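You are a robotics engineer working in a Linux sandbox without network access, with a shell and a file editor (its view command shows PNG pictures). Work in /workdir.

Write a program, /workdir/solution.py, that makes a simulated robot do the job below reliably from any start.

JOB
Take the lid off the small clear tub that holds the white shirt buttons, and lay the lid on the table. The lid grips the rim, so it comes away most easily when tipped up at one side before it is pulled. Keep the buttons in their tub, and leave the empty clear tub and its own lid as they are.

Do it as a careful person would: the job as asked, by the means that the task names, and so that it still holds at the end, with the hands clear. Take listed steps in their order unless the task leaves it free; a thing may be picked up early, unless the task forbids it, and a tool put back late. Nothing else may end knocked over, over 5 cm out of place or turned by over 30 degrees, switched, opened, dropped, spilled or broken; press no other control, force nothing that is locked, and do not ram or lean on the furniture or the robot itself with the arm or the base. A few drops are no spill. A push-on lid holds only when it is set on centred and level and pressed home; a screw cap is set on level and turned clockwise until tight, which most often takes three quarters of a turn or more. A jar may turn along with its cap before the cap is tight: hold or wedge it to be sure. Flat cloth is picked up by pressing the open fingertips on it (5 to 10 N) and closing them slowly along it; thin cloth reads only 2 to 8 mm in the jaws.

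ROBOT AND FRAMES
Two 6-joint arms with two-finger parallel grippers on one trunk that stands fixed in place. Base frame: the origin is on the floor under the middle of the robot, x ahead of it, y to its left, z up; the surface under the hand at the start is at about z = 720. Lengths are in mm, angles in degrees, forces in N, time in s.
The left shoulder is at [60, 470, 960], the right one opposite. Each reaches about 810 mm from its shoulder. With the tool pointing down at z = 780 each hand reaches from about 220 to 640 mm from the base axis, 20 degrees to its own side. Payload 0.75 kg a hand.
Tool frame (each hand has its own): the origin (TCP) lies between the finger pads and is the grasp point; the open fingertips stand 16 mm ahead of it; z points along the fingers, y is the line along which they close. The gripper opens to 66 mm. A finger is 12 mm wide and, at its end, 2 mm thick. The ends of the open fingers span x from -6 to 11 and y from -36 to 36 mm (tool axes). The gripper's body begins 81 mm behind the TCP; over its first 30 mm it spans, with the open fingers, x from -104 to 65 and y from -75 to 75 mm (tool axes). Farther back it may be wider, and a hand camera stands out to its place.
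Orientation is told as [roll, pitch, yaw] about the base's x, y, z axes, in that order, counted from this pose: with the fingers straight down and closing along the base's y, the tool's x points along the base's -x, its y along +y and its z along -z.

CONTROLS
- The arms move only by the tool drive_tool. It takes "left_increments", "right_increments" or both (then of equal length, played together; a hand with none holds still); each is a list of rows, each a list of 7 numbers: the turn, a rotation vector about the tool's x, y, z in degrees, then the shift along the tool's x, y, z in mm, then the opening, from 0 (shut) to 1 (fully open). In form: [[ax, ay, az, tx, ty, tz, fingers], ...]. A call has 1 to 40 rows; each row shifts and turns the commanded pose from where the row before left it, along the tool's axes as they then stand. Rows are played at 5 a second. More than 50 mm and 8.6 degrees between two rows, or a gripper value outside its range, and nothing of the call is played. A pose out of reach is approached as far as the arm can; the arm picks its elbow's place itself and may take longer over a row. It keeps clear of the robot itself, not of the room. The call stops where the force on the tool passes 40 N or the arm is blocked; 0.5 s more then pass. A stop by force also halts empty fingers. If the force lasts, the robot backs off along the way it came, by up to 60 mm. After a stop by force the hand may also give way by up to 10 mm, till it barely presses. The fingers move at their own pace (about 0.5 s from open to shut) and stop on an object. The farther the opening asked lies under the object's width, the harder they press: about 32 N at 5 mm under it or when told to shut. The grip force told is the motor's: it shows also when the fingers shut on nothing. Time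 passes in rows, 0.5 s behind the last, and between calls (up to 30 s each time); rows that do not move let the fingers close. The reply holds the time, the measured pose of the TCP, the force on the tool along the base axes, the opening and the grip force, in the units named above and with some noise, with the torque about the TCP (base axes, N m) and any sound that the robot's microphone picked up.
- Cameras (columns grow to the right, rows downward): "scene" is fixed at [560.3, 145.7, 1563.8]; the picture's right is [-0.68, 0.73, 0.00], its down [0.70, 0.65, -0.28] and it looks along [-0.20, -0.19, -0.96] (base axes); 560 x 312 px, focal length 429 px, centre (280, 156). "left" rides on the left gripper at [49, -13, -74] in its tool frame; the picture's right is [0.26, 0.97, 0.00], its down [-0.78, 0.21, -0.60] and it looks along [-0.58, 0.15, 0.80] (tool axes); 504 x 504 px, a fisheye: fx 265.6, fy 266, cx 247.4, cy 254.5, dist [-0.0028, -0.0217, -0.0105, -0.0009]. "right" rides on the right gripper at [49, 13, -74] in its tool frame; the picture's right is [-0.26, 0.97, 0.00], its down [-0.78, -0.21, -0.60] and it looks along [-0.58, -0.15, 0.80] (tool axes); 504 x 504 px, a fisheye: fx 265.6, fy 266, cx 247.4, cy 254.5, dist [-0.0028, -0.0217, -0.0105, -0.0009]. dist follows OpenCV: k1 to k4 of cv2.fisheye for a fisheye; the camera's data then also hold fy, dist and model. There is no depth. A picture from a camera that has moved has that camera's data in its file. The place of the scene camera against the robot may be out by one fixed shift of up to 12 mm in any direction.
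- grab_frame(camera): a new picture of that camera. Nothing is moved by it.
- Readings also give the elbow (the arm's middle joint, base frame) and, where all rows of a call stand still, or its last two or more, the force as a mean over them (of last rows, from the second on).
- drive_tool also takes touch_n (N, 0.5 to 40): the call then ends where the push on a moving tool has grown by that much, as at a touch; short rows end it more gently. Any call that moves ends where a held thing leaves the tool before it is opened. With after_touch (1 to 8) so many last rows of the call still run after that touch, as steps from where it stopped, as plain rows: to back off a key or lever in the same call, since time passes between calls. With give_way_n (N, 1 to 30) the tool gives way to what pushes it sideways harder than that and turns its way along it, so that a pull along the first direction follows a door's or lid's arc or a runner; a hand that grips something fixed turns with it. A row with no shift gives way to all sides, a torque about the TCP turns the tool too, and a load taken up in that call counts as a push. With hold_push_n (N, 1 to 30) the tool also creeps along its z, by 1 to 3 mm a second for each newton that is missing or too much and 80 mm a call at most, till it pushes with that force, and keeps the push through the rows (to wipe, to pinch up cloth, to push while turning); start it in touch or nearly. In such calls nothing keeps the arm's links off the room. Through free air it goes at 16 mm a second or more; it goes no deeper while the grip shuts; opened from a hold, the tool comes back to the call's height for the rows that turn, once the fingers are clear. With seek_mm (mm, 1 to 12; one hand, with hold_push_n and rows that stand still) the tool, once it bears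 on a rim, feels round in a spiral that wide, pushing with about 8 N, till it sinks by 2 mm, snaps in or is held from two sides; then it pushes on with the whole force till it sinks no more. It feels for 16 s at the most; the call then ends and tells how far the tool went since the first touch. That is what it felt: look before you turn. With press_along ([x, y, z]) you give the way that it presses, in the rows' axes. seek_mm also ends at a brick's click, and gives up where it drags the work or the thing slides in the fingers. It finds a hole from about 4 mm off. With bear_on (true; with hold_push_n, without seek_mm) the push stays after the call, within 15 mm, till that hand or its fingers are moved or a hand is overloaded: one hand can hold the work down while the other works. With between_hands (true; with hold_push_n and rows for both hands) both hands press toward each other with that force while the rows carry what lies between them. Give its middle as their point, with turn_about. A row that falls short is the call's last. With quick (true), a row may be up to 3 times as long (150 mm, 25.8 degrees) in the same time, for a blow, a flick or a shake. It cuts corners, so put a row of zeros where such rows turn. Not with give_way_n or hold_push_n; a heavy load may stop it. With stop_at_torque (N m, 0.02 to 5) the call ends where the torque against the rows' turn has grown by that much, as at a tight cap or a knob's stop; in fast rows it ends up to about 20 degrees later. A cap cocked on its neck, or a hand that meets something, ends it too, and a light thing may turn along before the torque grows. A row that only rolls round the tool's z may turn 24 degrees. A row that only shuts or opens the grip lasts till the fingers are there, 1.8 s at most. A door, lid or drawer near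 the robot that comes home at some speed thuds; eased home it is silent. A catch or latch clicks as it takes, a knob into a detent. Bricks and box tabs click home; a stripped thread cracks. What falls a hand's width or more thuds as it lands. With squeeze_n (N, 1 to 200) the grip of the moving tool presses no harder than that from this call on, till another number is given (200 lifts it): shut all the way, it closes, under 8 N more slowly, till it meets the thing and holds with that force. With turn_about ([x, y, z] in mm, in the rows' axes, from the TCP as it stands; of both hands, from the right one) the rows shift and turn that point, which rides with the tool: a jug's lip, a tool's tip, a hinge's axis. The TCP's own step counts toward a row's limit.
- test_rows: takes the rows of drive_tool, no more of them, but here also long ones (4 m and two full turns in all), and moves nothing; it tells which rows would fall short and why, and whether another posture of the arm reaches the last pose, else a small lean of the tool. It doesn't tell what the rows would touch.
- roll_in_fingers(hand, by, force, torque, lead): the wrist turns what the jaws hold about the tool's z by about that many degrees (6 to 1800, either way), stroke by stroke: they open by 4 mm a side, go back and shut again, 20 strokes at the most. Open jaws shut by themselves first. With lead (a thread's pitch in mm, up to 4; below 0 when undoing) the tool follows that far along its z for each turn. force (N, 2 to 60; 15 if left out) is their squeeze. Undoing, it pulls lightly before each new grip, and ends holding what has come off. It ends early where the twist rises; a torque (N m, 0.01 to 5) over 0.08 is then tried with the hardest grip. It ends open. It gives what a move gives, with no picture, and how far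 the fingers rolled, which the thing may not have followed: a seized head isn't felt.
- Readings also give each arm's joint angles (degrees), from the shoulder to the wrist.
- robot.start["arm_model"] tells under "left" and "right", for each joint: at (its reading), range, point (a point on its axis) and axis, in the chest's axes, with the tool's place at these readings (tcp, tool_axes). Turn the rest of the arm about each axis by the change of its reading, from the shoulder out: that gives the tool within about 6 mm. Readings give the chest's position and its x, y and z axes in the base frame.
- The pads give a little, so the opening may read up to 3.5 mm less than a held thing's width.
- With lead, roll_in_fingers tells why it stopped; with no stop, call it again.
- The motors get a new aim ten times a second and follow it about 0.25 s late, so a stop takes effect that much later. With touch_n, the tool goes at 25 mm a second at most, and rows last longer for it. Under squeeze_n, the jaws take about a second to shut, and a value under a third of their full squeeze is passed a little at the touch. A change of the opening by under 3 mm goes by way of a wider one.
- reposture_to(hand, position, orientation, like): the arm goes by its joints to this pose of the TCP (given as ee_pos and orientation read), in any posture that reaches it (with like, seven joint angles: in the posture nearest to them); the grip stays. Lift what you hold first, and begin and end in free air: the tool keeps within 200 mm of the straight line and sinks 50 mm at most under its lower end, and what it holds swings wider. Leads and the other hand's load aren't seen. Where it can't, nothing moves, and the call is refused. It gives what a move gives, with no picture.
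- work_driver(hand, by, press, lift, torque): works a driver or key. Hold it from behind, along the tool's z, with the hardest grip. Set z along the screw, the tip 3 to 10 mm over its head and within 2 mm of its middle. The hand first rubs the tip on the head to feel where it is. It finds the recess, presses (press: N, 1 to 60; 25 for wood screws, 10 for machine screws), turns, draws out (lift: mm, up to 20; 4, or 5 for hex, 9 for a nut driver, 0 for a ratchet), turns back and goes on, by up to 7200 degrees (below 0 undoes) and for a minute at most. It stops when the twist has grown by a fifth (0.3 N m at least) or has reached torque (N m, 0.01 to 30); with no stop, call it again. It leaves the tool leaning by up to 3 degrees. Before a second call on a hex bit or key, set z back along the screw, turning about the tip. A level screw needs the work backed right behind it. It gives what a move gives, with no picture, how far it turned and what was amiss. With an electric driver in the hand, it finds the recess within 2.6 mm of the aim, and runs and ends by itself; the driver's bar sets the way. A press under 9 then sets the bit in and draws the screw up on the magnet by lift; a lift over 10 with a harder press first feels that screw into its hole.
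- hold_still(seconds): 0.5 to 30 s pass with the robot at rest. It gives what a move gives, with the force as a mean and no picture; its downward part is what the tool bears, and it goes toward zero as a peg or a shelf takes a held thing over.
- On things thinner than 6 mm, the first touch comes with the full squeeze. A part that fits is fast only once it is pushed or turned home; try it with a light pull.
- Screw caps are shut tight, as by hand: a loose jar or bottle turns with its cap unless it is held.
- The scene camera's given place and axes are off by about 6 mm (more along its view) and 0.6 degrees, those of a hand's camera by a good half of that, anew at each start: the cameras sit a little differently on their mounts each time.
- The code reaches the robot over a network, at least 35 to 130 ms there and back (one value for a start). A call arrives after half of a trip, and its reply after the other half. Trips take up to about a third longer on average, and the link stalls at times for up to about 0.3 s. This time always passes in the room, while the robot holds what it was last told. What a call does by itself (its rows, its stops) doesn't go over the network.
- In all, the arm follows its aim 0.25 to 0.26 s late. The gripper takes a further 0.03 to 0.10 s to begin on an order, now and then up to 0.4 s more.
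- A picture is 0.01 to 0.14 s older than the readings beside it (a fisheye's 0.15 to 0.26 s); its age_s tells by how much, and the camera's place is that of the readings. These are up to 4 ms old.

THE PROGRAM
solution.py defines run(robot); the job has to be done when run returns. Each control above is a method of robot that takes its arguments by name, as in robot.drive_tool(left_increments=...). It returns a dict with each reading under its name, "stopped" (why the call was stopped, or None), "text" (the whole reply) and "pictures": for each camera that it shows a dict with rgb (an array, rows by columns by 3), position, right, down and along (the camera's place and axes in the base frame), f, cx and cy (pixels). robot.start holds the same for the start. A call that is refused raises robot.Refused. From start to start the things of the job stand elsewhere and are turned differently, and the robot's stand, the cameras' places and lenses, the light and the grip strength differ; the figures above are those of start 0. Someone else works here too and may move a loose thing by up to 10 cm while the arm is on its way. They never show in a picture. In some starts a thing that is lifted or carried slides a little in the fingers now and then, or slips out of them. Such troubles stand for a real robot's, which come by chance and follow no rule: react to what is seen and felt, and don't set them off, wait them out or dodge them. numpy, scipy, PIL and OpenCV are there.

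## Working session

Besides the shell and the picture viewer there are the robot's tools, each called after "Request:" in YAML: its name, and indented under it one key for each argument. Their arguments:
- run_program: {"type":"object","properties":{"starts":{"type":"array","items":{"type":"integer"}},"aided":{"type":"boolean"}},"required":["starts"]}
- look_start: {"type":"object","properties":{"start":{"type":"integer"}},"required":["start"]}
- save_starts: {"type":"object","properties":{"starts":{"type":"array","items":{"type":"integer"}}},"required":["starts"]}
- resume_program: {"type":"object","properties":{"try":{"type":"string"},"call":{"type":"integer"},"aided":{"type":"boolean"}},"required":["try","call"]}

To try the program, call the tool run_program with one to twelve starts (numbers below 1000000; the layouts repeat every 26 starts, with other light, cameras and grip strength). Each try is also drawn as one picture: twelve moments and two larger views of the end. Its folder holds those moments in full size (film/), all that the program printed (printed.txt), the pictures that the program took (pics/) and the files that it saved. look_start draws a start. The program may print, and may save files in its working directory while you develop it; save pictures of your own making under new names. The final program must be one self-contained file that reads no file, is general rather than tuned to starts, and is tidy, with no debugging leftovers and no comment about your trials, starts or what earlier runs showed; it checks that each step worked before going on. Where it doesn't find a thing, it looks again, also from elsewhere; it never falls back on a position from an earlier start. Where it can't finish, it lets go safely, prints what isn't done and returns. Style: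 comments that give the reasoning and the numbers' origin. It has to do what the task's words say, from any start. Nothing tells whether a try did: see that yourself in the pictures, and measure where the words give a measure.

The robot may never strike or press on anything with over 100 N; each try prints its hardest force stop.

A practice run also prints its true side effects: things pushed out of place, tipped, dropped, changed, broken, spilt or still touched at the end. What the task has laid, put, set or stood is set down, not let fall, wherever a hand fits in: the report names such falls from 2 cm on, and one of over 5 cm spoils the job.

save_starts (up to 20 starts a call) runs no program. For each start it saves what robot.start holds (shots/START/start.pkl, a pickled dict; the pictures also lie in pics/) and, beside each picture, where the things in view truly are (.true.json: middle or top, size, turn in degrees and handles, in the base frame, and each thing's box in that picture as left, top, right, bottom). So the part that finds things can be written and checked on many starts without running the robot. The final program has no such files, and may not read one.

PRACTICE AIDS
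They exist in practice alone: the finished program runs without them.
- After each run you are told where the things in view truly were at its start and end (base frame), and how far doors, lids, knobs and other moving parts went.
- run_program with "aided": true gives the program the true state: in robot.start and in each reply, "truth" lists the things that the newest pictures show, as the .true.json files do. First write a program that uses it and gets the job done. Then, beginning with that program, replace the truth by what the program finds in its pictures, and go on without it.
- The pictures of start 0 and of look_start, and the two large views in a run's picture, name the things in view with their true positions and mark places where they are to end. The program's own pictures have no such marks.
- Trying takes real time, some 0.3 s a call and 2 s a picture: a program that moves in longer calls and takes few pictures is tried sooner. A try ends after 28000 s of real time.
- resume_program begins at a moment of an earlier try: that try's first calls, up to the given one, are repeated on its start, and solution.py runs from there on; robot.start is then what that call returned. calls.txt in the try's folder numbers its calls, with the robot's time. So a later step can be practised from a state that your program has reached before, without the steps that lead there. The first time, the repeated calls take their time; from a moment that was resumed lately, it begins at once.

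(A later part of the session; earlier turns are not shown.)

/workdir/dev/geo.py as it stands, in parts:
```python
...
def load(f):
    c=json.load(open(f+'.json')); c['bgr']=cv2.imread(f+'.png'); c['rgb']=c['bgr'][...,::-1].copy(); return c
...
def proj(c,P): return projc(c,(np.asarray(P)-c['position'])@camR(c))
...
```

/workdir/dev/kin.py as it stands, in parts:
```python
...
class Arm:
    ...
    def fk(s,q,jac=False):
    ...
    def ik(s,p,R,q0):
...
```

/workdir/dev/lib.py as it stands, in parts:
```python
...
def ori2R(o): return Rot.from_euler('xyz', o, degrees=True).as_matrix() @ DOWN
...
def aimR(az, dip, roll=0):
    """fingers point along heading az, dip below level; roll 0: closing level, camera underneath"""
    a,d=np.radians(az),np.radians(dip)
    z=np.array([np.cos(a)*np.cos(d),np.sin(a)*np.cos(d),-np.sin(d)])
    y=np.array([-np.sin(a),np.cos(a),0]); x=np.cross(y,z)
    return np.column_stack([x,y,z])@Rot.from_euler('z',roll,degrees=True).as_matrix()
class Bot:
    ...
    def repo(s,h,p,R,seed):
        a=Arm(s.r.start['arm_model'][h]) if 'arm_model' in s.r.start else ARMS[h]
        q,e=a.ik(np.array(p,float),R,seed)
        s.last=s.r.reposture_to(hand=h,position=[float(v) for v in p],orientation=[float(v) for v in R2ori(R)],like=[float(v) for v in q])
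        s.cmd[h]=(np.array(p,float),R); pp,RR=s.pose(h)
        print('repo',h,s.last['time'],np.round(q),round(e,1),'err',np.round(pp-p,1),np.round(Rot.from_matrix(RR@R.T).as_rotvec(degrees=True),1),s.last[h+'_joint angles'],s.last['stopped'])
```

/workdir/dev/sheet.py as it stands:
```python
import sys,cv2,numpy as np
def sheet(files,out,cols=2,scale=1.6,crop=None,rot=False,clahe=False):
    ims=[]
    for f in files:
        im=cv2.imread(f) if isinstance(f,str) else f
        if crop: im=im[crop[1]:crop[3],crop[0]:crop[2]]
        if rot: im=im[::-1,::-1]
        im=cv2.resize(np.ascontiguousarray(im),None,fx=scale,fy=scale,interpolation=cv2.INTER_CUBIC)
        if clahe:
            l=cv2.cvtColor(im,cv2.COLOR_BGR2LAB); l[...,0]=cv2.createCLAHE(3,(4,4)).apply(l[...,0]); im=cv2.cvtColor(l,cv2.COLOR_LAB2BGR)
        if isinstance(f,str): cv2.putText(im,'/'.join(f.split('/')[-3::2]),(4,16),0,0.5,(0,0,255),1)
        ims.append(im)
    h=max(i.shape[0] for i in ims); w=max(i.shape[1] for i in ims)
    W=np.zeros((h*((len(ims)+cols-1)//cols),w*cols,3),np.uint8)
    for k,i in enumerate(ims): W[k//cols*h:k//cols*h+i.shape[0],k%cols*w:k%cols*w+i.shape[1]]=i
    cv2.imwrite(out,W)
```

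```bash
cd /workdir; cut -c1-150 runs/005_start0/printed.txt | head -85; python3 -c "
import sys,glob; sys.path.insert(0,'dev')
from sheet import *
f=sorted(glob.glob('runs/005_start2/pics/*.png'))[3:]
f=[x for x in f if 'scene' not in x]
sheet(f[:10]+f[-2:],'pics/a.png',scale=1,cols=4)
"
```

```text
repo left 2.2 [ 18.  40.   0.  66.  26.  68. -80.] 0.0 err [-5.6  1.9 -8.8] [ 0.7  1.5 -0.1] [18.5, 40.2, 0.0, 66.4, 25.2, 68.7, -79.6] None
every row is in reach
left hand would fall short: row 1 (row 1: joint 2 at its end (1 is at the shoulder); short by 667.0 mm and 0.0 degrees; no clear posture reaches the l
repo right 5.5 [ 49.  26.   0. 111.   7. -28. -95.] 0.0 err [-1.3  1.  -3.2] [-0.3  0.6  0.2] [48.6, 26.7, 0.0, 111.1, 6.9, -27.4, -94.8] None
 left t 7.1 cmd [560. 179. 852.] err [-4.2  4.2 -8.9] rot [ 0.7  1.3 -0.2] F [-19.9, 10.0, 2.2] open 66.1 0.0 q [22.3, 46.1, 0.0, 63.4, 25.5, 64.4, -7
 left t 8.7 cmd [560. 184. 812.] err [-2.3 -0.3 -4.1] rot [ 0.4  0.4 -0.2] F [5.8, -1.8, 4.8] open 66.1 0.0 q [16.3, 49.4, 0.0, 72.9, 53.4, 57.3, -103
 left t 10.2 cmd [560. 179. 782.] err [-2.2  0.5 -5.5] rot [ 0.8  0.3 -0. ] F [-1.9, 0.4, 4.5] open 66.1 0.1 q [13.4, 57.0, 0.0, 73.5, 72.6, 61.2, -12
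 right t 11.8 cmd [470. -26. 852.] err [-4.4 -3.3 -9.7] rot [-1.1  1.1  0.1] F [-10.3, -10.0, 7.6] open 66.1 0.0 q [48.4, 38.8, 0.0, 104.6, 5.8, -32.0
 right t 13.2 cmd [485. -11. 807.] err [-4.8 -3.5 -9.8] rot [-1.1  1.1  0.1] F [-9.7, -10.0, 9.6] open 66.1 0.0 q [48.3, 48.0, 0.0, 97.2, 5.3, -33.7, 
 right t 15.2 cmd [460.  19. 807.] err [-2.2 -3.6 -9.4] rot [-1.   0.8 -0. ] F [-3.8, -8.2, 6.5] open 66.1 0.0 q [62.2, 53.2, 0.0, 84.6, 67.1, -43.2, 
 right t 17.3 cmd [460.  19. 807.] err [-2.1 -3.1 -9.1] rot [-1.1  0.7  0.1] F [-4.5, -8.0, 6.1] open 25.9 0.0 q [62.2, 53.3, 0.0, 84.5, 66.8, -43.2, 
 left t 18.2 cmd [563.  177.9 788.8] err [ -4.7   2.2 -12. ] rot [0.8 0.9 0.2] F [-17.5, 2.8, 5.9] open 66.1 0.0 q [13.4, 57.1, 0.0, 73.1, 72.3, 61.4,
   -> [-1.7  1.1 -5.2]
 left t 19.1 cmd [564.7 176.8 794. ] err [ -5.7   3.  -16.2] rot [0.9 1.4 0.4] F [-13.7, 2.8, 2.4] open 66.1 0.0 q [13.4, 57.1, 0.0, 72.8, 72.0, 61.6,
   -> [-1.   0.8 -4.2]
 left t 19.9 cmd [565.7 176.  798.2] err [ -6.2   3.4 -19.3] rot [1.  1.7 0.4] F [-13.4, 3.2, 1.2] open 66.1 0.1 q [13.4, 57.1, 0.0, 72.5, 71.7, 61.7,
   -> [-0.5  0.4 -3.1]
 left t 20.7 cmd [566.2 175.6 801.3] err [ -7.    3.3 -22.1] rot [1.  2.  0.3] F [-10.9, 2.1, -0.4] open 66.1 0.1 q [13.5, 57.1, 0.0, 72.4, 71.5, 61.8
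   -> [-0.8 -0.1 -2.8]
 left t 21.5 cmd [567.  175.7 804.1] err [ -8.1   2.9 -23.8] rot [1.  2.2 0.2] F [-9.5, 3.2, -1.9] open 66.1 0.1 q [13.5, 57.1, 0.0, 72.2, 71.3, 62.0,
   -> [-1.1 -0.4 -1.7]
 right t 22.4 cmd [461.9  22.  816.2] err [ -3.5  -6.9 -20. ] rot [-2.1  1.1 -0. ] F [-5.7, -11.3, 1.2] open 25.9 0.1 q [62.2, 53.3, 0.0, 84.2, 68.2, 
   -> [ -1.6  -3.9 -10.8]
 right t 23.2 cmd [463.5  25.9 827. ] err [ -4.3  -8.9 -29.5] rot [-2.8  1.4 -0. ] F [-3.4, -7.3, -3.2] open 25.9 0.2 q [62.2, 53.3, 0.0, 83.4, 69.9, 
   -> [-0.8 -2.  -9.5]
 right t 24.0 cmd [464.3  27.9 836.5] err [ -4.3  -9.8 -36.4] rot [-3.3  1.8 -0.1] F [-2.9, -3.9, -7.3] open 25.9 0.0 q [62.2, 53.0, 0.0, 82.9, 71.4, 
   -> [ 0.  -0.9 -6.9]
 right t 24.9 cmd [464.3  28.8 843.4] err [ -3.7  -9.5 -35.2] rot [-3.1  1.6 -0.1] F [-0.7, -1.6, -8.1] open 25.9 0.1 q [62.2, 52.2, 0.0, 82.9, 72.2, 
   -> [0.6 0.3 1.2]
 right t 25.7 cmd [463.7  28.5 842.2] err [ -3.1  -9.  -33.5] rot [-3.1  1.6 -0.1] F [0.6, 0.9, -6.9] open 25.9 0.1 q [62.2, 52.1, 0.0, 82.8, 72.3, -4
   -> [0.6 0.5 1.7]
 left t 26.5 cmd [567.  175.7 806.1] err [ -7.2   2.4 -24.1] rot [1.  2.1 0.2] F [-0.5, 0.5, -3.5] open 66.1 0.0 q [13.5, 57.0, 0.0, 72.0, 71.2, 62.1,
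   -> [-0.2 99.1  0. ]
 left t 27.4 cmd [567.  175.7 808.1] err [ -7.4   2.5 -25.9] rot [1.  2.3 0.1] F [3.3, -1.5, -6.1] open 66.1 0.0 q [13.5, 57.0, 0.0, 71.9, 71.1, 62.2,
   -> [-0.4 99.2  0.2]
 left t 28.2 cmd [567.  175.7 810.1] err [ -7.5   2.5 -27.8] rot [1.1 2.4 0.1] F [10.4, -3.1, -8.3] open 66.1 0.1 q [13.5, 56.9, 0.0, 71.9, 71.0, 62.3
   -> [-0.5 99.2  0.3]
 left t 29.0 cmd [567.  175.7 812.1] err [ -7.9   2.7 -29.8] rot [1.2 2.6 0.2] F [7.3, -2.1, -8.4] open 66.1 0.1 q [13.5, 56.9, 0.0, 71.9, 70.9, 62.3,
   -> [-0.9 99.4  0.3]
 left t 29.9 cmd [567.  175.7 814.1] err [ -7.5   2.4 -29.6] rot [1.1 2.5 0.2] F [12.0, -4.0, -9.7] open 66.1 0.1 q [13.5, 56.7, 0.0, 71.9, 70.8, 62.4
   -> [-0.5 99.1  2.5]
 left t 30.7 cmd [567.  175.7 816.1] err [ -7.    2.4 -28.6] rot [1.1 2.3 0.1] F [18.3, -6.0, -11.2] open 66.1 0.0 q [13.5, 56.4, 0.0, 71.9, 70.7, 62.
   -> [ 0.  99.1  5.5]
 left t 31.7 cmd [567.  175.7 814.1] err [ -7.1   2.4 -26.4] rot [1.1 2.3 0.1] F [15.0, -3.8, -9.2] open 66.1 0.1 q [13.5, 56.3, 0.0, 72.0, 70.7, 62.5
   -> [-0.1 99.1  5.7]
 left t 32.5 cmd [567.  175.7 812.1] err [ -7.2   2.4 -24.3] rot [1.1 2.3 0. ] F [12.1, -3.5, -6.6] open 66.1 0.1 q [13.5, 56.3, 0.0, 72.0, 70.7, 62.5
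   -> [-0.2 99.1  5.8]
 left t 33.4 cmd [567.  175.7 810.1] err [ -7.2   2.3 -22.1] rot [ 1.   2.1 -0. ] F [9.5, -1.6, -5.4] open 66.1 0.1 q [13.5, 56.3, 0.0, 72.0, 70.7, 62
   -> [-0.2 99.   6. ]
 left t 34.2 cmd [567.  175.7 808.1] err [ -7.1   2.3 -20.1] rot [ 1.   2.1 -0. ] F [-1.0, -0.4, -1.9] open 66.1 0.1 q [13.5, 56.3, 0.0, 72.0, 70.7, 6
   -> [-0.1 99.   6. ]
 left t 35.0 cmd [567.  175.7 806.1] err [ -6.9   2.2 -17.7] rot [ 1.   1.9 -0.1] F [-5.9, 0.8, -0.2] open 66.1 0.2 q [13.5, 56.3, 0.0, 72.0, 70.8, 62
   -> [ 0.1 98.9  6.4]
 left t 35.9 cmd [567.  175.7 804.1] err [ -6.4   1.9 -15.4] rot [ 0.9  1.7 -0.1] F [-5.2, 1.8, 0.9] open 66.1 0.1 q [13.5, 56.3, 0.0, 72.0, 71.0, 62.
   -> [ 0.6 98.6  6.7]
 left t 36.9 cmd [569.  175.7 804.1] err [ -6.8   1.6 -13.6] rot [ 0.8  1.3 -0. ] F [-16.4, 3.1, 3.5] open 66.1 0.1 q [13.5, 56.3, 0.0, 71.7, 71.0, 62
   -> [ 2.2 98.3  8.5]
 left t 37.7 cmd [571.  175.7 804.1] err [-5.   0.8 -9.9] rot [0.7 0.9 0. ] F [-19.1, 2.7, 6.2] open 66.1 0.1 q [13.5, 56.3, 0.0, 70.8, 70.8, 62.4, -1
   -> [ 6.  97.5 12.2]
 left t 38.5 cmd [573.  175.7 804.1] err [-4.8  0.6 -9. ] rot [ 0.7  0.7 -0. ] F [-20.4, 3.0, 6.2] open 66.1 0.0 q [13.5, 56.5, 0.0, 70.1, 70.6, 62.5,
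   -> [ 8.2 97.3 13.1]
 left t 39.4 cmd [575.  175.7 804.1] err [-4.4  0.6 -9.1] rot [0.6 0.9 0. ] F [-20.7, 3.7, 6.2] open 66.1 0.0 q [13.4, 57.0, 0.0, 69.1, 70.4, 63.0, -1
   -> [10.6 97.3 13. ]
 left t 40.3 cmd [577.  175.7 804.1] err [-4.6  0.4 -8.7] rot [0.6 0.9 0. ] F [-20.7, 4.2, 6.3] open 66.1 0.0 q [13.4, 57.3, 0.0, 68.4, 70.2, 63.1, -1
   -> [12.4 97.1 13.4]
 left t 41.1 cmd [579.  175.7 804.1] err [-4.8 -0.1 -8.5] rot [0.6 0.9 0. ] F [-21.2, 3.0, 7.3] open 66.1 0.1 q [13.4, 57.6, 0.0, 67.7, 70.0, 63.2, -1
   -> [14.2 96.6 13.6]
 left t 42.1 cmd [577.  175.7 804.1] err [-2.7  0.  -8.6] rot [ 0.6  0.8 -0.1] F [2.3, -1.5, 2.7] open 66.1 0.0 q [13.3, 57.6, 0.0, 67.6, 70.0, 63.3, 
   -> [14.3 96.7 13.5]
 left t 42.9 cmd [575.  175.7 804.1] err [ -3.1   0.3 -11.4] rot [ 0.6  1.  -0.1] F [9.9, -2.2, 0.3] open 66.1 0.1 q [13.3, 57.7, 0.0, 68.2, 70.1, 63.
   -> [11.9 97.  10.7]
 left t 43.7 cmd [573.  175.7 804.1] err [ -4.1   1.1 -14.3] rot [ 0.6  1.4 -0.2] F [11.9, -2.5, -2.1] open 66.1 0.0 q [13.3, 57.7, 0.0, 68.9, 70.3, 6
   -> [ 8.9 97.8  7.8]
 left t 44.5 cmd [571.  175.7 804.1] err [ -5.3   1.9 -18.3] rot [ 0.7  1.8 -0.3] F [15.9, -2.4, -5.1] open 66.1 0.0 q [13.3, 57.7, 0.0, 69.7, 70.6, 6
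   -> [ 5.7 98.6  3.8]
 left t 45.4 cmd [569.  175.7 804.1] err [ -6.    2.4 -21. ] rot [ 0.7  2.1 -0.2] F [17.2, -3.6, -7.0] open 66.1 0.0 q [13.3, 57.7, 0.0, 70.3, 70.7, 6
   -> [ 3.  99.1  1.1]
 left t 46.3 cmd [567.  175.7 804.1] err [ -7.1   2.9 -24.6] rot [ 0.8  2.5 -0.2] F [19.3, -3.7, -7.8] open 66.1 0.0 q [13.3, 57.7, 0.0, 71.2, 71.0, 6
   -> [-0.1 99.6 -2.5]
 left t 47.5 cmd [567.  177.7 804.1] err [ -7.8   1.3 -25.1] rot [ 0.8  2.5 -0.3] F [19.3, -4.8, -9.2] open 66.1 0.2 q [13.3, 57.7, 0.0, 71.4, 71.0, 6
   -> [ -0.8 100.   -3. ]
 left t 48.3 cmd [567.  179.7 804.1] err [ -8.5   0.7 -26.3] rot [ 0.9  2.5 -0.2] F [19.2, -4.7, -10.3] open 66.1 0.1 q [13.2, 57.6, 0.0, 71.7, 71.0, 
   -> [ -1.5 101.4  -4.2]
 left t 49.1 cmd [567.  181.7 804.1] err [ -7.7   0.8 -26.3] rot [ 0.9  2.5 -0.1] F [17.1, -3.8, -10.4] open 66.1 0.0 q [13.0, 57.6, 0.0, 71.7, 71.0, 
   -> [ -0.7 103.5  -4.2]
```

View /workdir/pics/a.png

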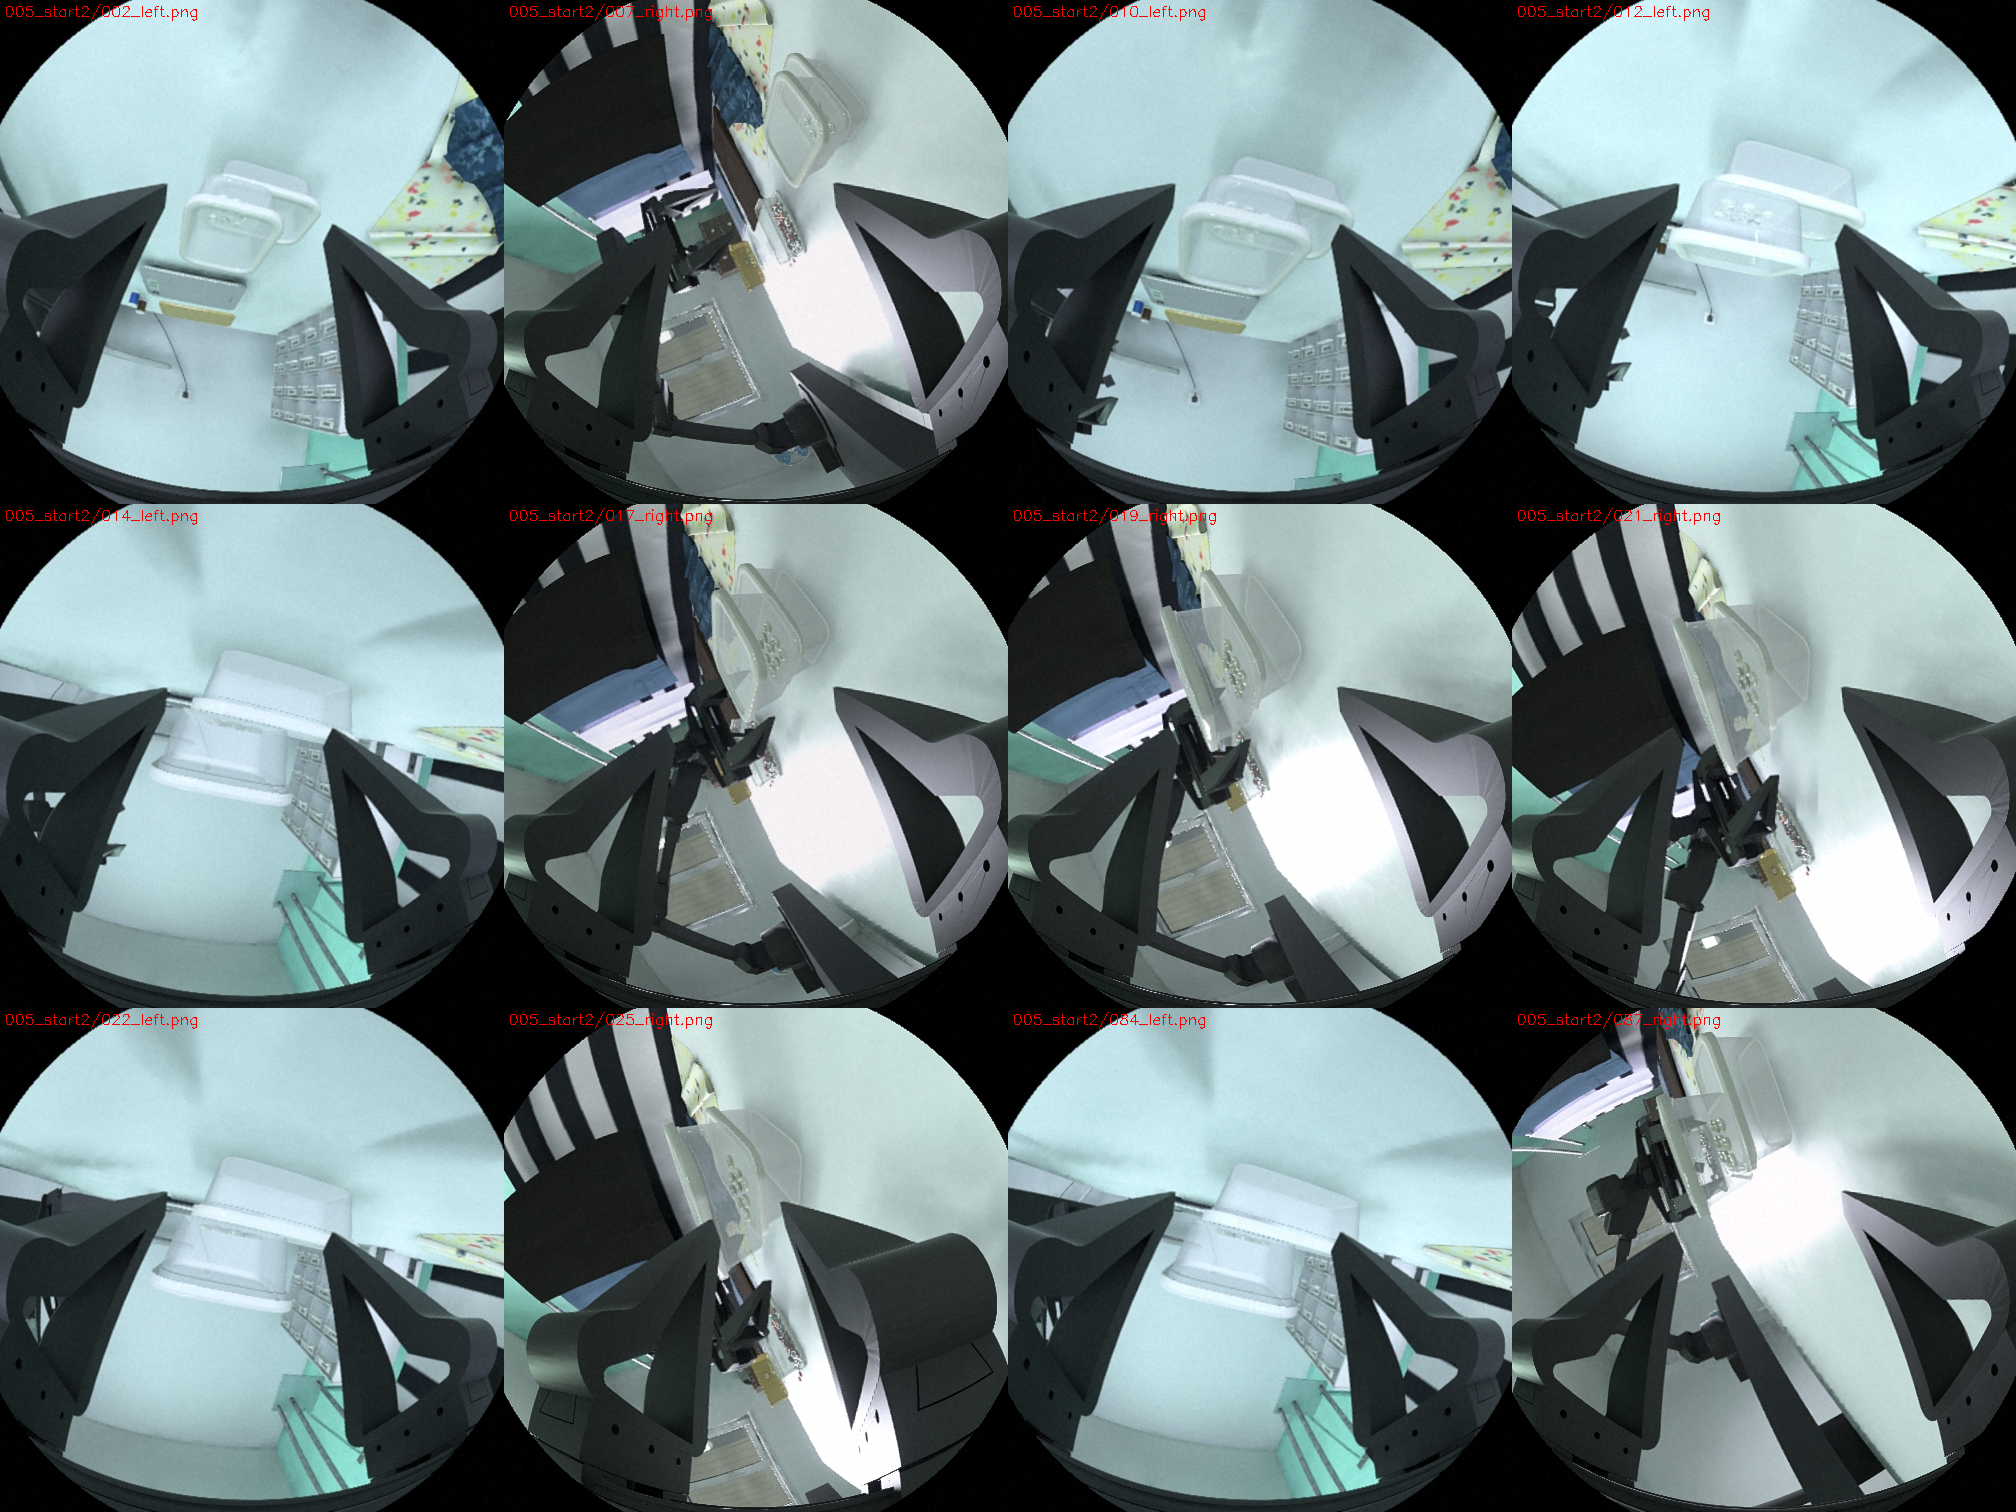

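```bash
cd /workdir; cat > /tmp/e.py <<'E'
import sys,re; sys.path.insert(0,'dev')
from kin import *; from lib import *
np.set_printoptions(suppress=True,linewidth=200,precision=2)
for s in (0,3):
  st=pickle.load(open(f'shots/{s}/start.pkl','rb'))
  A={h:Arm(st['arm_model'][h]) for h in ('left','right')}
  L=[l for l in open(f'runs/005_start{s}/printed.txt') if ' cmd ' in l]
  Rs=[aimR(-90,65),aimR(-90,45),aimR(-90,30),aimR(45,20,-90),aimR(45,20,-90)]
  prev={}
  for i,l in enumerate(L):
    h=l.split()[0]; v=[np.array([float(x) for x in g.replace(',',' ').split()]) for g in re.findall(r'\[(.*?)\]',l)]
    R=Rs[i] if i<5 else aimR(-90,30) if h=='left' else aimR(20,20,-90) if i<len(L)-1 else aimR(80,20,-90)
    qc,e=A[h].ik(v[0],R,v[4]); qm,e=A[h].ik(v[0]+v[1],Rot.from_rotvec(v[2],degrees=True).as_matrix()@R,v[4])
    J=A[h].J
    if s==0 or i<20: print(h[0],'lag',(qc-qm)[J],'dq',(qm-prev.get(h,qm))[J],'fkerr',A[h].fk(v[4])[0]-v[0]-v[1],v[3]); prev[h]=qm
E
python3 /tmp/e.py
```

```text
l lag [ 0.2  -0.49 -0.68  0.19 -0.42  0.18] dq [0. 0. 0. 0. 0. 0.] fkerr [-0.33 -0.32 -0.25] [-19.9  10.    2.2]
l lag [-0.16 -0.28 -0.13  0.34  0.04 -0.16] dq [ -5.94   3.22   9.59  27.92  -7.23 -26.41] fkerr [-0.26  0.17 -0.62] [ 5.8 -1.8  4.8]
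l lag [-0.14 -0.2  -0.33  0.51  0.56 -0.14] dq [ -2.89   7.65   0.55  19.14   3.9  -17.93] fkerr [-0.25  0.21 -0.25] [-1.9  0.4  4.5]
r lag [-0.09 -0.3  -0.78 -0.   -0.48 -0.06] dq [0. 0. 0. 0. 0. 0.] fkerr [-0.13 -0.05 -0.02] [-10.3 -10.    7.6]
r lag [-0.11 -0.3  -0.81 -0.02 -0.45 -0.05] dq [-0.14  9.14 -7.38 -0.52 -1.74  0.47] fkerr [-0.56  0.17 -0.69] [ -9.7 -10.    9.6]
r lag [ 0.   -0.49 -0.5  -0.35 -0.27  0.26] dq [ 13.97   5.3  -12.61  61.6   -9.6  -38.9 ] fkerr [ 0.14 -0.39 -0.1 ] [-3.8 -8.2  6.5]
r lag [-0.   -0.51 -0.41 -0.31 -0.28  0.42] dq [ 0.01  0.03 -0.09 -0.04  0.01 -0.16] fkerr [ 0.13 -0.12 -0.44] [-4.5 -8.   6.1]
l lag [-0.01 -0.68 -0.87  0.14  0.65  0.35] dq [-0.09  0.09 -0.27 -0.22  0.23  0.83] fkerr [-0.12 -0.59  0.01] [-17.5   2.8   5.9]
l lag [ 0.04 -1.04 -1.    0.06  0.74  0.3 ] dq [ 0.03 -0.   -0.32 -0.3   0.1   0.95] fkerr [-0.39 -0.43  0.06] [-13.7   2.8   2.4]
l lag [ 0.06 -1.4  -0.9   0.14  0.72  0.22] dq [ 0.04 -0.   -0.34 -0.34  0.16  0.73] fkerr [-0.17 -0.07 -0.15] [-13.4   3.2   1.2]
l lag [ 0.05 -1.77 -0.77  0.15  0.59  0.2 ] dq [ 0.04  0.07 -0.22 -0.19  0.22  0.44] fkerr [-0.49 -0.37 -0.27] [-10.9   2.1  -0.4]
l lag [-0.   -1.92 -0.84  0.12  0.54  0.26] dq [ 0.02 -0.08 -0.09 -0.18  0.2   0.36] fkerr [-0.1  -0.21 -0.58] [-9.5  3.2 -1.9]
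r lag [ 0.01 -1.39 -0.73 -0.23 -0.1   0.33] dq [-0.05  0.06 -0.31  1.31  0.4  -1.85] fkerr [-0.09 -0.    0.24] [ -5.7 -11.3   1.2]
r lag [ 0.03 -2.27 -0.79 -0.01  0.    0.11] dq [ 0.03 -0.02 -0.79  1.59  0.5  -2.19] fkerr [ 0.01 -0.19 -0.28] [-3.4 -7.3 -3.2]
r lag [ 0.07 -2.96 -0.58 -0.29 -0.09  0.31] dq [-0.01 -0.29 -0.52  1.64  0.5  -2.02] fkerr [ 0.03 -0.13  0.14] [-2.9 -3.9 -7.3]
r lag [ 0.1  -2.86 -0.67  0.06  0.03 -0.05] dq [ 0.02 -0.89  0.07  0.56  0.11 -0.82] fkerr [ 0.03 -0.37 -1.01] [-0.7 -1.6 -8.1]
r lag [ 0.14 -2.74 -0.5  -0.22 -0.09  0.35] dq [ 0.01 -0.04 -0.03  0.09  0.02 -0.11] fkerr [ 0.38 -0.06  0.02] [ 0.6  0.9 -6.9]
l lag [-0.04 -2.08 -0.55  0.14  0.57  0.21] dq [ 0.04 -0.09 -0.21 -0.11  0.03  0.24] fkerr [-0.16  0.03 -0.44] [-0.5  0.5 -3.5]
l lag [-0.01 -2.38 -0.33  0.22  0.42  0.13] dq [-0.02  0.05 -0.14 -0.16  0.21  0.27] fkerr [ 0.08 -0.13 -0.24] [ 3.3 -1.5 -6.1]
l lag [-0.03 -2.6  -0.23  0.27  0.47  0.11] dq [ 0.02 -0.03 -0.02 -0.15  0.    0.21] fkerr [ 0.02 -0.15  0.55] [10.4 -3.1 -8.3]
l lag [-0.04 -2.76 -0.3   0.27  0.58  0.08] dq [ 0.01 -0.09  0.14 -0.08 -0.05  0.23] fkerr [ 0.27 -0.21  0.32] [ 7.3 -2.1 -8.4]
l lag [-0.05 -2.8  -0.25  0.15  0.58  0.2 ] dq [ 0.01 -0.22  0.01  0.03  0.06  0.08] fkerr [ 0.01  0.   -0.02] [12.  -4.  -9.7]
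l lag [-0.03 -2.72 -0.17  0.23  0.53  0.26] dq [-0.01 -0.33 -0.01 -0.17  0.1   0.13] fkerr [ 0.25 -0.07 -0.35] [ 18.3  -6.  -11.2]
l lag [-0.04 -2.42 -0.29  0.31  0.48  0.07] dq [ 0.   -0.04  0.05  0.   -0.   -0.  ] fkerr [-0.16 -0.11  0.09] [15.  -3.8 -9.2]
l lag [-0.03 -2.19 -0.29  0.47  0.32 -0.14] dq [-0.    0.02 -0.07 -0.07  0.09  0.02] fkerr [-0.06 -0.11 -0.01] [12.1 -3.5 -6.6]
l lag [-0.03 -1.89 -0.49  0.37  0.33 -0.01] dq [ 0.   -0.05  0.13  0.19 -0.07 -0.33] fkerr [-0.06 -0.01 -0.21] [ 9.5 -1.6 -5.4]
l lag [-0.03 -1.65 -0.53  0.47  0.27 -0.22] dq [-0.    0.02 -0.04 -0.01  0.01  0.02] fkerr [-0.16 -0.01 -0.21] [-1.  -0.4 -1.9]
l lag [-0.04 -1.37 -0.56  0.58  0.21 -0.26] dq [ 0.01 -0.03 -0.04 -0.02  0.   -0.15] fkerr [-0.2  -0.05 -0.38] [-5.9  0.8 -0.2]
l lag [-0.05 -1.14 -0.58  0.53  0.19 -0.24] dq [ 0.01  0.03 -0.06  0.14 -0.04 -0.2 ] fkerr [-0.4  -0.03 -0.22] [-5.2  1.8  0.9]
l lag [-0.1  -0.7  -1.16  0.18  0.48  0.31] dq [-0.   -0.1  -0.15  0.13 -0.12 -0.15] fkerr [-0.23  0.   -0.74] [-16.4   3.1   3.5]
l lag [-0.13 -0.45 -0.89  0.22  0.46  0.17] dq [-0.01  0.09 -1.02 -0.26  0.18  0.55] fkerr [ 0.03  0.04 -0.57] [-19.1   2.7   6.2]
l lag [-0.16 -0.3  -0.98  0.19  0.55  0.3 ] dq [-0.03  0.2  -0.66 -0.18  0.08  0.28] fkerr [ 0.02 -0.24 -0.35] [-20.4   3.    6.2]
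l lag [-0.12 -0.47 -0.71  0.22  0.35  0.05] dq [-0.09  0.52 -1.03 -0.24  0.37  0.67] fkerr [-0.35 -0.27 -0.04] [-20.7   3.7   6.2]
l lag [-0.14 -0.38 -0.79  0.21  0.37  0.04] dq [-0.02  0.27 -0.68 -0.21  0.16  0.43] fkerr [-0.28 -0.45 -0.3 ] [-20.7   4.2   6.3]
l lag [-0.2  -0.33 -0.85  0.18  0.41  0.03] dq [ 0.01  0.31 -0.73 -0.19  0.13  0.44] fkerr [-0.24 -0.33 -0.36] [-21.2   3.    7.3]
l lag [-0.14 -0.74  0.02  0.44  0.18 -0.3 ] dq [-0.02  0.05 -0.08 -0.04  0.06 -0.1 ] fkerr [0.33 0.28 0.37] [ 2.3 -1.5  2.7]
l lag [-0.11 -1.09  0.11  0.38  0.15 -0.21] dq [ 0.02 -0.01  0.68  0.28 -0.15 -0.5 ] fkerr [-0.22  0.57 -0.54] [ 9.9 -2.2  0.3]
l lag [-0.02 -1.45  0.18  0.43 -0.07 -0.25] dq [-0.03  0.    0.69  0.17  0.05 -0.38] fkerr [-0.25  0.27 -0.57] [11.9 -2.5 -2.1]
l lag [ 0.04 -1.89  0.25  0.53 -0.2  -0.24] dq [-0.01  0.09  0.69  0.12 -0.04 -0.42] fkerr [ 0.16  0.11 -0.  ] [15.9 -2.4 -5.1]
l lag [ 0.08 -2.16  0.17  0.41 -0.17 -0.19] dq [ 0.01 -0.07  0.81  0.33 -0.19 -0.46] fkerr [ 0.41  0.24 -0.08] [17.2 -3.6 -7. ]
l lag [ 0.11 -2.54  0.19  0.45 -0.2  -0.24] dq [ 0.03  0.04  0.72  0.18 -0.14 -0.36] fkerr [ 0.16  0.53 -0.33] [19.3 -3.7 -7.8]
l lag [-0.08 -2.61  0.21  0.4  -0.12 -0.21] dq [-0.03 -0.01  0.15  0.    0.05 -0.19] fkerr [-0.13  0.36 -0.76] [19.3 -4.8 -9.2]
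l lag [-0.18 -2.6  -0.03  0.29  0.17 -0.07] dq [-0.11 -0.09  0.41  0.06 -0.15 -0.3 ] fkerr [-0.11  0.11  0.  ] [ 19.2  -4.7 -10.3]
l lag [-0.16 -2.68  0.14  0.3   0.2  -0.19] dq [-0.24  0.   -0.   -0.07  0.1  -0.04] fkerr [ 0.1  -0.25  0.  ] [ 17.1  -3.8 -10.4]
l lag [-0.11 -2.78  0.34  0.31  0.26 -0.21] dq [-0.26  0.03 -0.04 -0.06  0.08 -0.13] fkerr [ 0.    0.18 -0.36] [14.8 -4.9 -8.4]
l lag [-0.22 -2.81  0.26  0.21  0.37 -0.14] dq [-0.11 -0.05  0.24  0.04  0.02 -0.23] fkerr [ 0.2  -0.02 -0.17] [ 18.5  -5.3 -10.4]
l lag [-0.21 -2.8   0.12  0.14  0.45 -0.12] dq [-0.23 -0.08  0.3   0.01  0.06 -0.17] fkerr [ 0.   -0.3   0.07] [ 18.4  -5.5 -10.7]
l lag [ 0.02 -2.68 -0.12  0.18  0.32  0.07] dq [-0.01 -0.05  0.09  0.01 -0.01 -0.04] fkerr [ 0.2  -0.4  -0.03] [15.8 -3.6 -9.2]
l lag [ 0.15 -2.66 -0.13  0.33  0.09  0.03] dq [ 0.08  0.06 -0.16 -0.08  0.09  0.2 ] fkerr [-0.59 -0.36 -0.59] [ 5.  -0.8 -7.2]
l lag [ 0.1  -2.6  -0.19  0.41 -0.07 -0.02] dq [ 0.27  0.01 -0.1  -0.03  0.03  0.21] fkerr [-0.27  0.23  0.06] [ 5.7 -0.3 -7. ]
l lag [ 0.1  -2.36 -0.67  0.27  0.03  0.11] dq [ 0.21 -0.16  0.31  0.2  -0.23  0.03] fkerr [0.33 0.08 0.32] [-3.3  1.3 -4.8]
l lag [ 0.21 -2.35 -0.66  0.4  -0.18  0.06] dq [ 0.1   0.07 -0.18 -0.08  0.08  0.21] fkerr [0.03 0.21 0.22] [-3.3  2.2 -4.2]
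l lag [ 0.18 -2.24 -0.5   0.51 -0.25 -0.02] dq [ 0.24 -0.04 -0.34 -0.05 -0.07  0.24] fkerr [-0.09 -0.17 -0.4 ] [-7.4  2.8 -2.5]
r lag [-0.26 -0.22 -1.02 -0.14 -0.63  0.17] dq [ -33.24    1.87   -0.07 -148.19   -6.63   95.58] fkerr [ 0.39 -0.58 -0.01] [-14.9  -7.4   7.9]
l lag [ 0.11  0.12 -1.34  0.31  0.16  0.41] dq [0. 0. 0. 0. 0. 0.] fkerr [0.5  0.07 0.18] [-14.7   7.    3.4]
l lag [-0.21 -0.42  0.34  0.67 -0.31 -0.52] dq [ -5.99   3.96   8.46  27.7   -6.3  -25.82] fkerr [-0.08 -0.54  0.08] [ 1.4 -1.3  5. ]
l lag [-0.21 -0.03 -0.53  0.43  0.66 -0.02] dq [ -2.86   7.34   1.23  19.56   3.45 -18.43] fkerr [-0.39 -0.1   0.07] [-4.2  0.3  6.2]
r lag [-0.2  -0.11 -0.74 -0.6  -0.69  0.66] dq [0. 0. 0. 0. 0. 0.] fkerr [ 0.    0.04 -0.04] [-11.1  -9.6   7.3]
r lag [-0.16 -0.08 -0.97 -0.48 -0.63  0.55] dq [-0.2   9.11 -7.17 -0.65 -1.77  0.59] fkerr [0.34 0.2  0.64] [-10.4 -10.4   8.9]
r lag [ 0.12 -0.24 -1.08  0.27 -0.27 -0.42] dq [ 13.79   5.28 -12.2   60.5   -9.78 -37.6 ] fkerr [0.41 0.48 0.58] [ -6.3 -16.1   8.4]
r lag [ 0.09 -0.33 -0.94  0.16 -0.14 -0.31] dq [ 0.03  0.09 -0.14  0.12 -0.14 -0.11] fkerr [0.49 0.11 0.1 ] [ -5.5 -12.5   8.4]
l lag [-0.19 -0.37 -1.07  0.05  0.64  0.49] dq [-0.05  0.06 -0.26 -0.19  0.37  0.66] fkerr [0.48 0.02 0.59] [-15.5   1.6   5.1]
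l lag [-0.13 -0.52 -0.77 -0.03  0.26  0.17] dq [-0.12  0.04 -1.05 -0.38  0.68  1.23] fkerr [ 0.14  0.08 -0.43] [-15.1   2.4   5.3]
l lag [-0.06 -0.58 -0.34  0.06  0.09 -0.06] dq [-0.07  0.08 -0.27 -0.01  0.12  0.04] fkerr [ 0.07  0.46 -0.26] [-17.1   1.7   6.2]
l lag [-0.01 -0.65  0.19  0.33 -0.11 -0.19] dq [-0.    0.01 -0.03 -0.02  0.02 -0.34] fkerr [ 0.23  0.33 -0.03] [ 2.6 -0.8  3.9]
l lag [ 0.05 -0.68  0.    0.31 -0.17 -0.14] dq [-0.01 -0.03  0.68  0.27 -0.11 -0.51] fkerr [0.24 0.02 0.32] [ 6.6 -0.7  2.8]
r lag [-0.02 -1.05 -1.01  0.06  0.27 -0.27] dq [ 0.14  0.08 -0.93  1.72  0.21 -2.25] fkerr [-0.2  -0.02 -0.36] [ -5.7 -11.1   2.7]
r lag [ 0.   -1.64 -1.07  0.15  0.25 -0.39] dq [-0.01 -0.01 -0.63  1.24  0.47 -1.66] fkerr [-0.16  0.42 -0.09] [-4.9 -9.7 -0.6]
r lag [ 0.02 -2.32 -1.1   0.14  0.19 -0.43] dq [ 0.   -0.02 -0.19  0.99  0.37 -1.26] fkerr [-0.03  0.05 -0.27] [-1.9 -4.8 -7.2]
r lag [ 0.04 -2.69 -0.97  0.27  0.11 -0.49] dq [-0.02 -0.41 -0.42  0.99  0.42 -1.45] fkerr [-0.09  0.05  0.42] [-2.2 -4.1 -7.6]
r lag [ 0.03 -2.81 -0.77  0.28  0.01 -0.41] dq [-0.   -0.36  0.01  0.27  0.18 -0.46] fkerr [-0.17 -0.03 -0.25] [-2.8 -2.4 -8.7]
l lag [ 0.05 -1.03 -0.04  0.17 -0.14  0.08] dq [ 0.    0.09  0.13  0.05  0.02 -0.03] fkerr [-0.37 -0.55 -0.43] [ 5.  -0.3  1.5]
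l lag [ 0.04 -1.26 -0.05 -0.01  0.01  0.31] dq [ 0.01 -0.03  0.1   0.09 -0.1  -0.04] fkerr [-0.37 -0.55 -0.33] [-0.8  0.3  1.2]
l lag [ 0.05 -1.57  0.14 -0.01 -0.04  0.24] dq [-0.01  0.04 -0.09 -0.09  0.11  0.25] fkerr [-0.27 -0.55 -0.33] [ 3.6 -1.  -1.2]
```

```bash
cd /workdir; cat >> dev/geo.py <<'E'
def rays(c,uv):
    uv=np.asarray(uv,float); x=(uv[...,0]-c['cx'])/c['f']; y=(uv[...,1]-c['cy'])/c.get('fy',c['f'])
    if c.get('model')=='fisheye':
        td=np.hypot(x,y)+1e-12; th=td.copy(); k=c['dist']
        for _ in range(10): th=td/(1+k[0]*th**2+k[1]*th**4+k[2]*th**6+k[3]*th**8)
        return np.stack([x/td*np.sin(th),y/td*np.sin(th),np.cos(th)],-1)
    return np.stack([x,y,np.ones_like(x)],-1)
E
cat > /tmp/f.py <<'E'
import sys,re; sys.path.insert(0,'dev')
from geo import *; from lib import *
np.set_printoptions(suppress=True,linewidth=200,precision=2)
for s in range(8):
  st=pickle.load(open(f'shots/{s}/start.pkl','rb'))
  for h in ('left','right'):
    c=st['pictures'][h]; R=ori2R(st[h+'_orientation']); print(s,h,R.T@(c['position']-st[h+'_ee_pos']),R.T@c['along'],R.T@c['right'],c['f'],c['fy'],c['cx'],c['cy'],c['dist'])
M=np.median([pickle.load(open(f'shots/{s}/start.pkl','rb'))['pictures']['left']['rgb'] for s in range(40)],0).astype(np.uint8)
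im=cv2.imread('runs/005_start0/pics/010_left.png')
S=3.5
im=cv2.resize((255*(im/255.)**.55).astype(np.uint8),None,fx=S,fy=S,interpolation=cv2.INTER_CUBIC)
st=pickle.load(open(f'shots/0/start.pkl','rb')); c=st['pictures']['left']; R=ori2R(st['left_orientation']); p=np.array(st['left_ee_pos'])
for y in (-34,34):
  for x in range(-20,25,5):
    for z in range(-60,21,5):
        u=proj(c,p+R@[x,y,z]); cv2.circle(im,tuple(((u+.5)*S).astype(int)),3 if x==0 or z==0 else 1,(0,255,0) if x==0 else (0,0,255),-1)
cv2.imwrite('pics/a.png',im[500:1650])
E
python3 /tmp/f.py
```

```text
0 left [ 49.05 -12.07 -73.88] [-0.58  0.15  0.8 ] [ 0.25  0.97 -0.  ] 265.6 266.0 247.4 254.5 [-0.   -0.02 -0.01 -0.  ]
0 right [ 48.62  13.32 -73.32] [-0.58 -0.15  0.8 ] [-0.26  0.97 -0.  ] 265.6 266.0 247.4 254.5 [-0.   -0.02 -0.01 -0.  ]
1 left [ 47.98 -12.9  -73.69] [-0.58  0.15  0.8 ] [ 0.25  0.97 -0.  ] 265.6 266.0 247.4 254.5 [-0.   -0.02 -0.01 -0.  ]
1 right [ 48.09  12.71 -73.7 ] [-0.58 -0.15  0.8 ] [-0.26  0.97 -0.  ] 265.6 266.0 247.4 254.5 [-0.   -0.02 -0.01 -0.  ]
2 left [ 49.09 -12.84 -73.67] [-0.58  0.15  0.8 ] [0.25 0.97 0.  ] 265.6 266.0 247.4 254.5 [-0.   -0.02 -0.01 -0.  ]
2 right [ 48.79  12.94 -73.68] [-0.58 -0.15  0.8 ] [-0.26  0.97 -0.  ] 265.6 266.0 247.4 254.5 [-0.   -0.02 -0.01 -0.  ]
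3 left [ 48.52 -13.67 -73.98] [-0.58  0.15  0.8 ] [0.26 0.97 0.  ] 265.6 266.0 247.4 254.5 [-0.   -0.02 -0.01 -0.  ]
3 right [ 48.59  12.46 -73.34] [-0.58 -0.15  0.8 ] [-0.26  0.97  0.  ] 265.6 266.0 247.4 254.5 [-0.   -0.02 -0.01 -0.  ]
4 left [ 48.09 -13.23 -73.71] [-0.58  0.15  0.8 ] [ 0.25  0.97 -0.  ] 265.6 266.0 247.4 254.5 [-0.   -0.02 -0.01 -0.  ]
4 right [ 48.25  12.54 -73.71] [-0.58 -0.15  0.8 ] [-0.26  0.97  0.  ] 265.6 266.0 247.4 254.5 [-0.   -0.02 -0.01 -0.  ]
5 left [ 49.24 -13.33 -73.72] [-0.58  0.15  0.8 ] [ 0.26  0.97 -0.  ] 265.6 266.0 247.4 254.5 [-0.   -0.02 -0.01 -0.  ]
5 right [ 48.99  12.74 -73.57] [-0.58 -0.15  0.8 ] [-0.26  0.97 -0.  ] 265.6 266.0 247.4 254.5 [-0.   -0.02 -0.01 -0.  ]
6 left [ 47.98 -13.5  -73.69] [-0.58  0.15  0.8 ] [ 0.25  0.97 -0.  ] 265.6 266.0 247.4 254.5 [-0.   -0.02 -0.01 -0.  ]
6 right [ 48.12  12.61 -73.42] [-0.58 -0.15  0.8 ] [-0.26  0.97 -0.  ] 265.6 266.0 247.4 254.5 [-0.   -0.02 -0.01 -0.  ]
7 left [ 48.25 -12.51 -73.43] [-0.58  0.15  0.8 ] [0.26 0.97 0.  ] 265.6 266.0 247.4 254.5 [-0.   -0.02 -0.01 -0.  ]
7 right [ 48.15  12.61 -73.44] [-0.58 -0.15  0.8 ] [-0.26  0.97 -0.  ] 265.6 266.0 247.4 254.5 [-0.   -0.02 -0.01 -0.  ]
```

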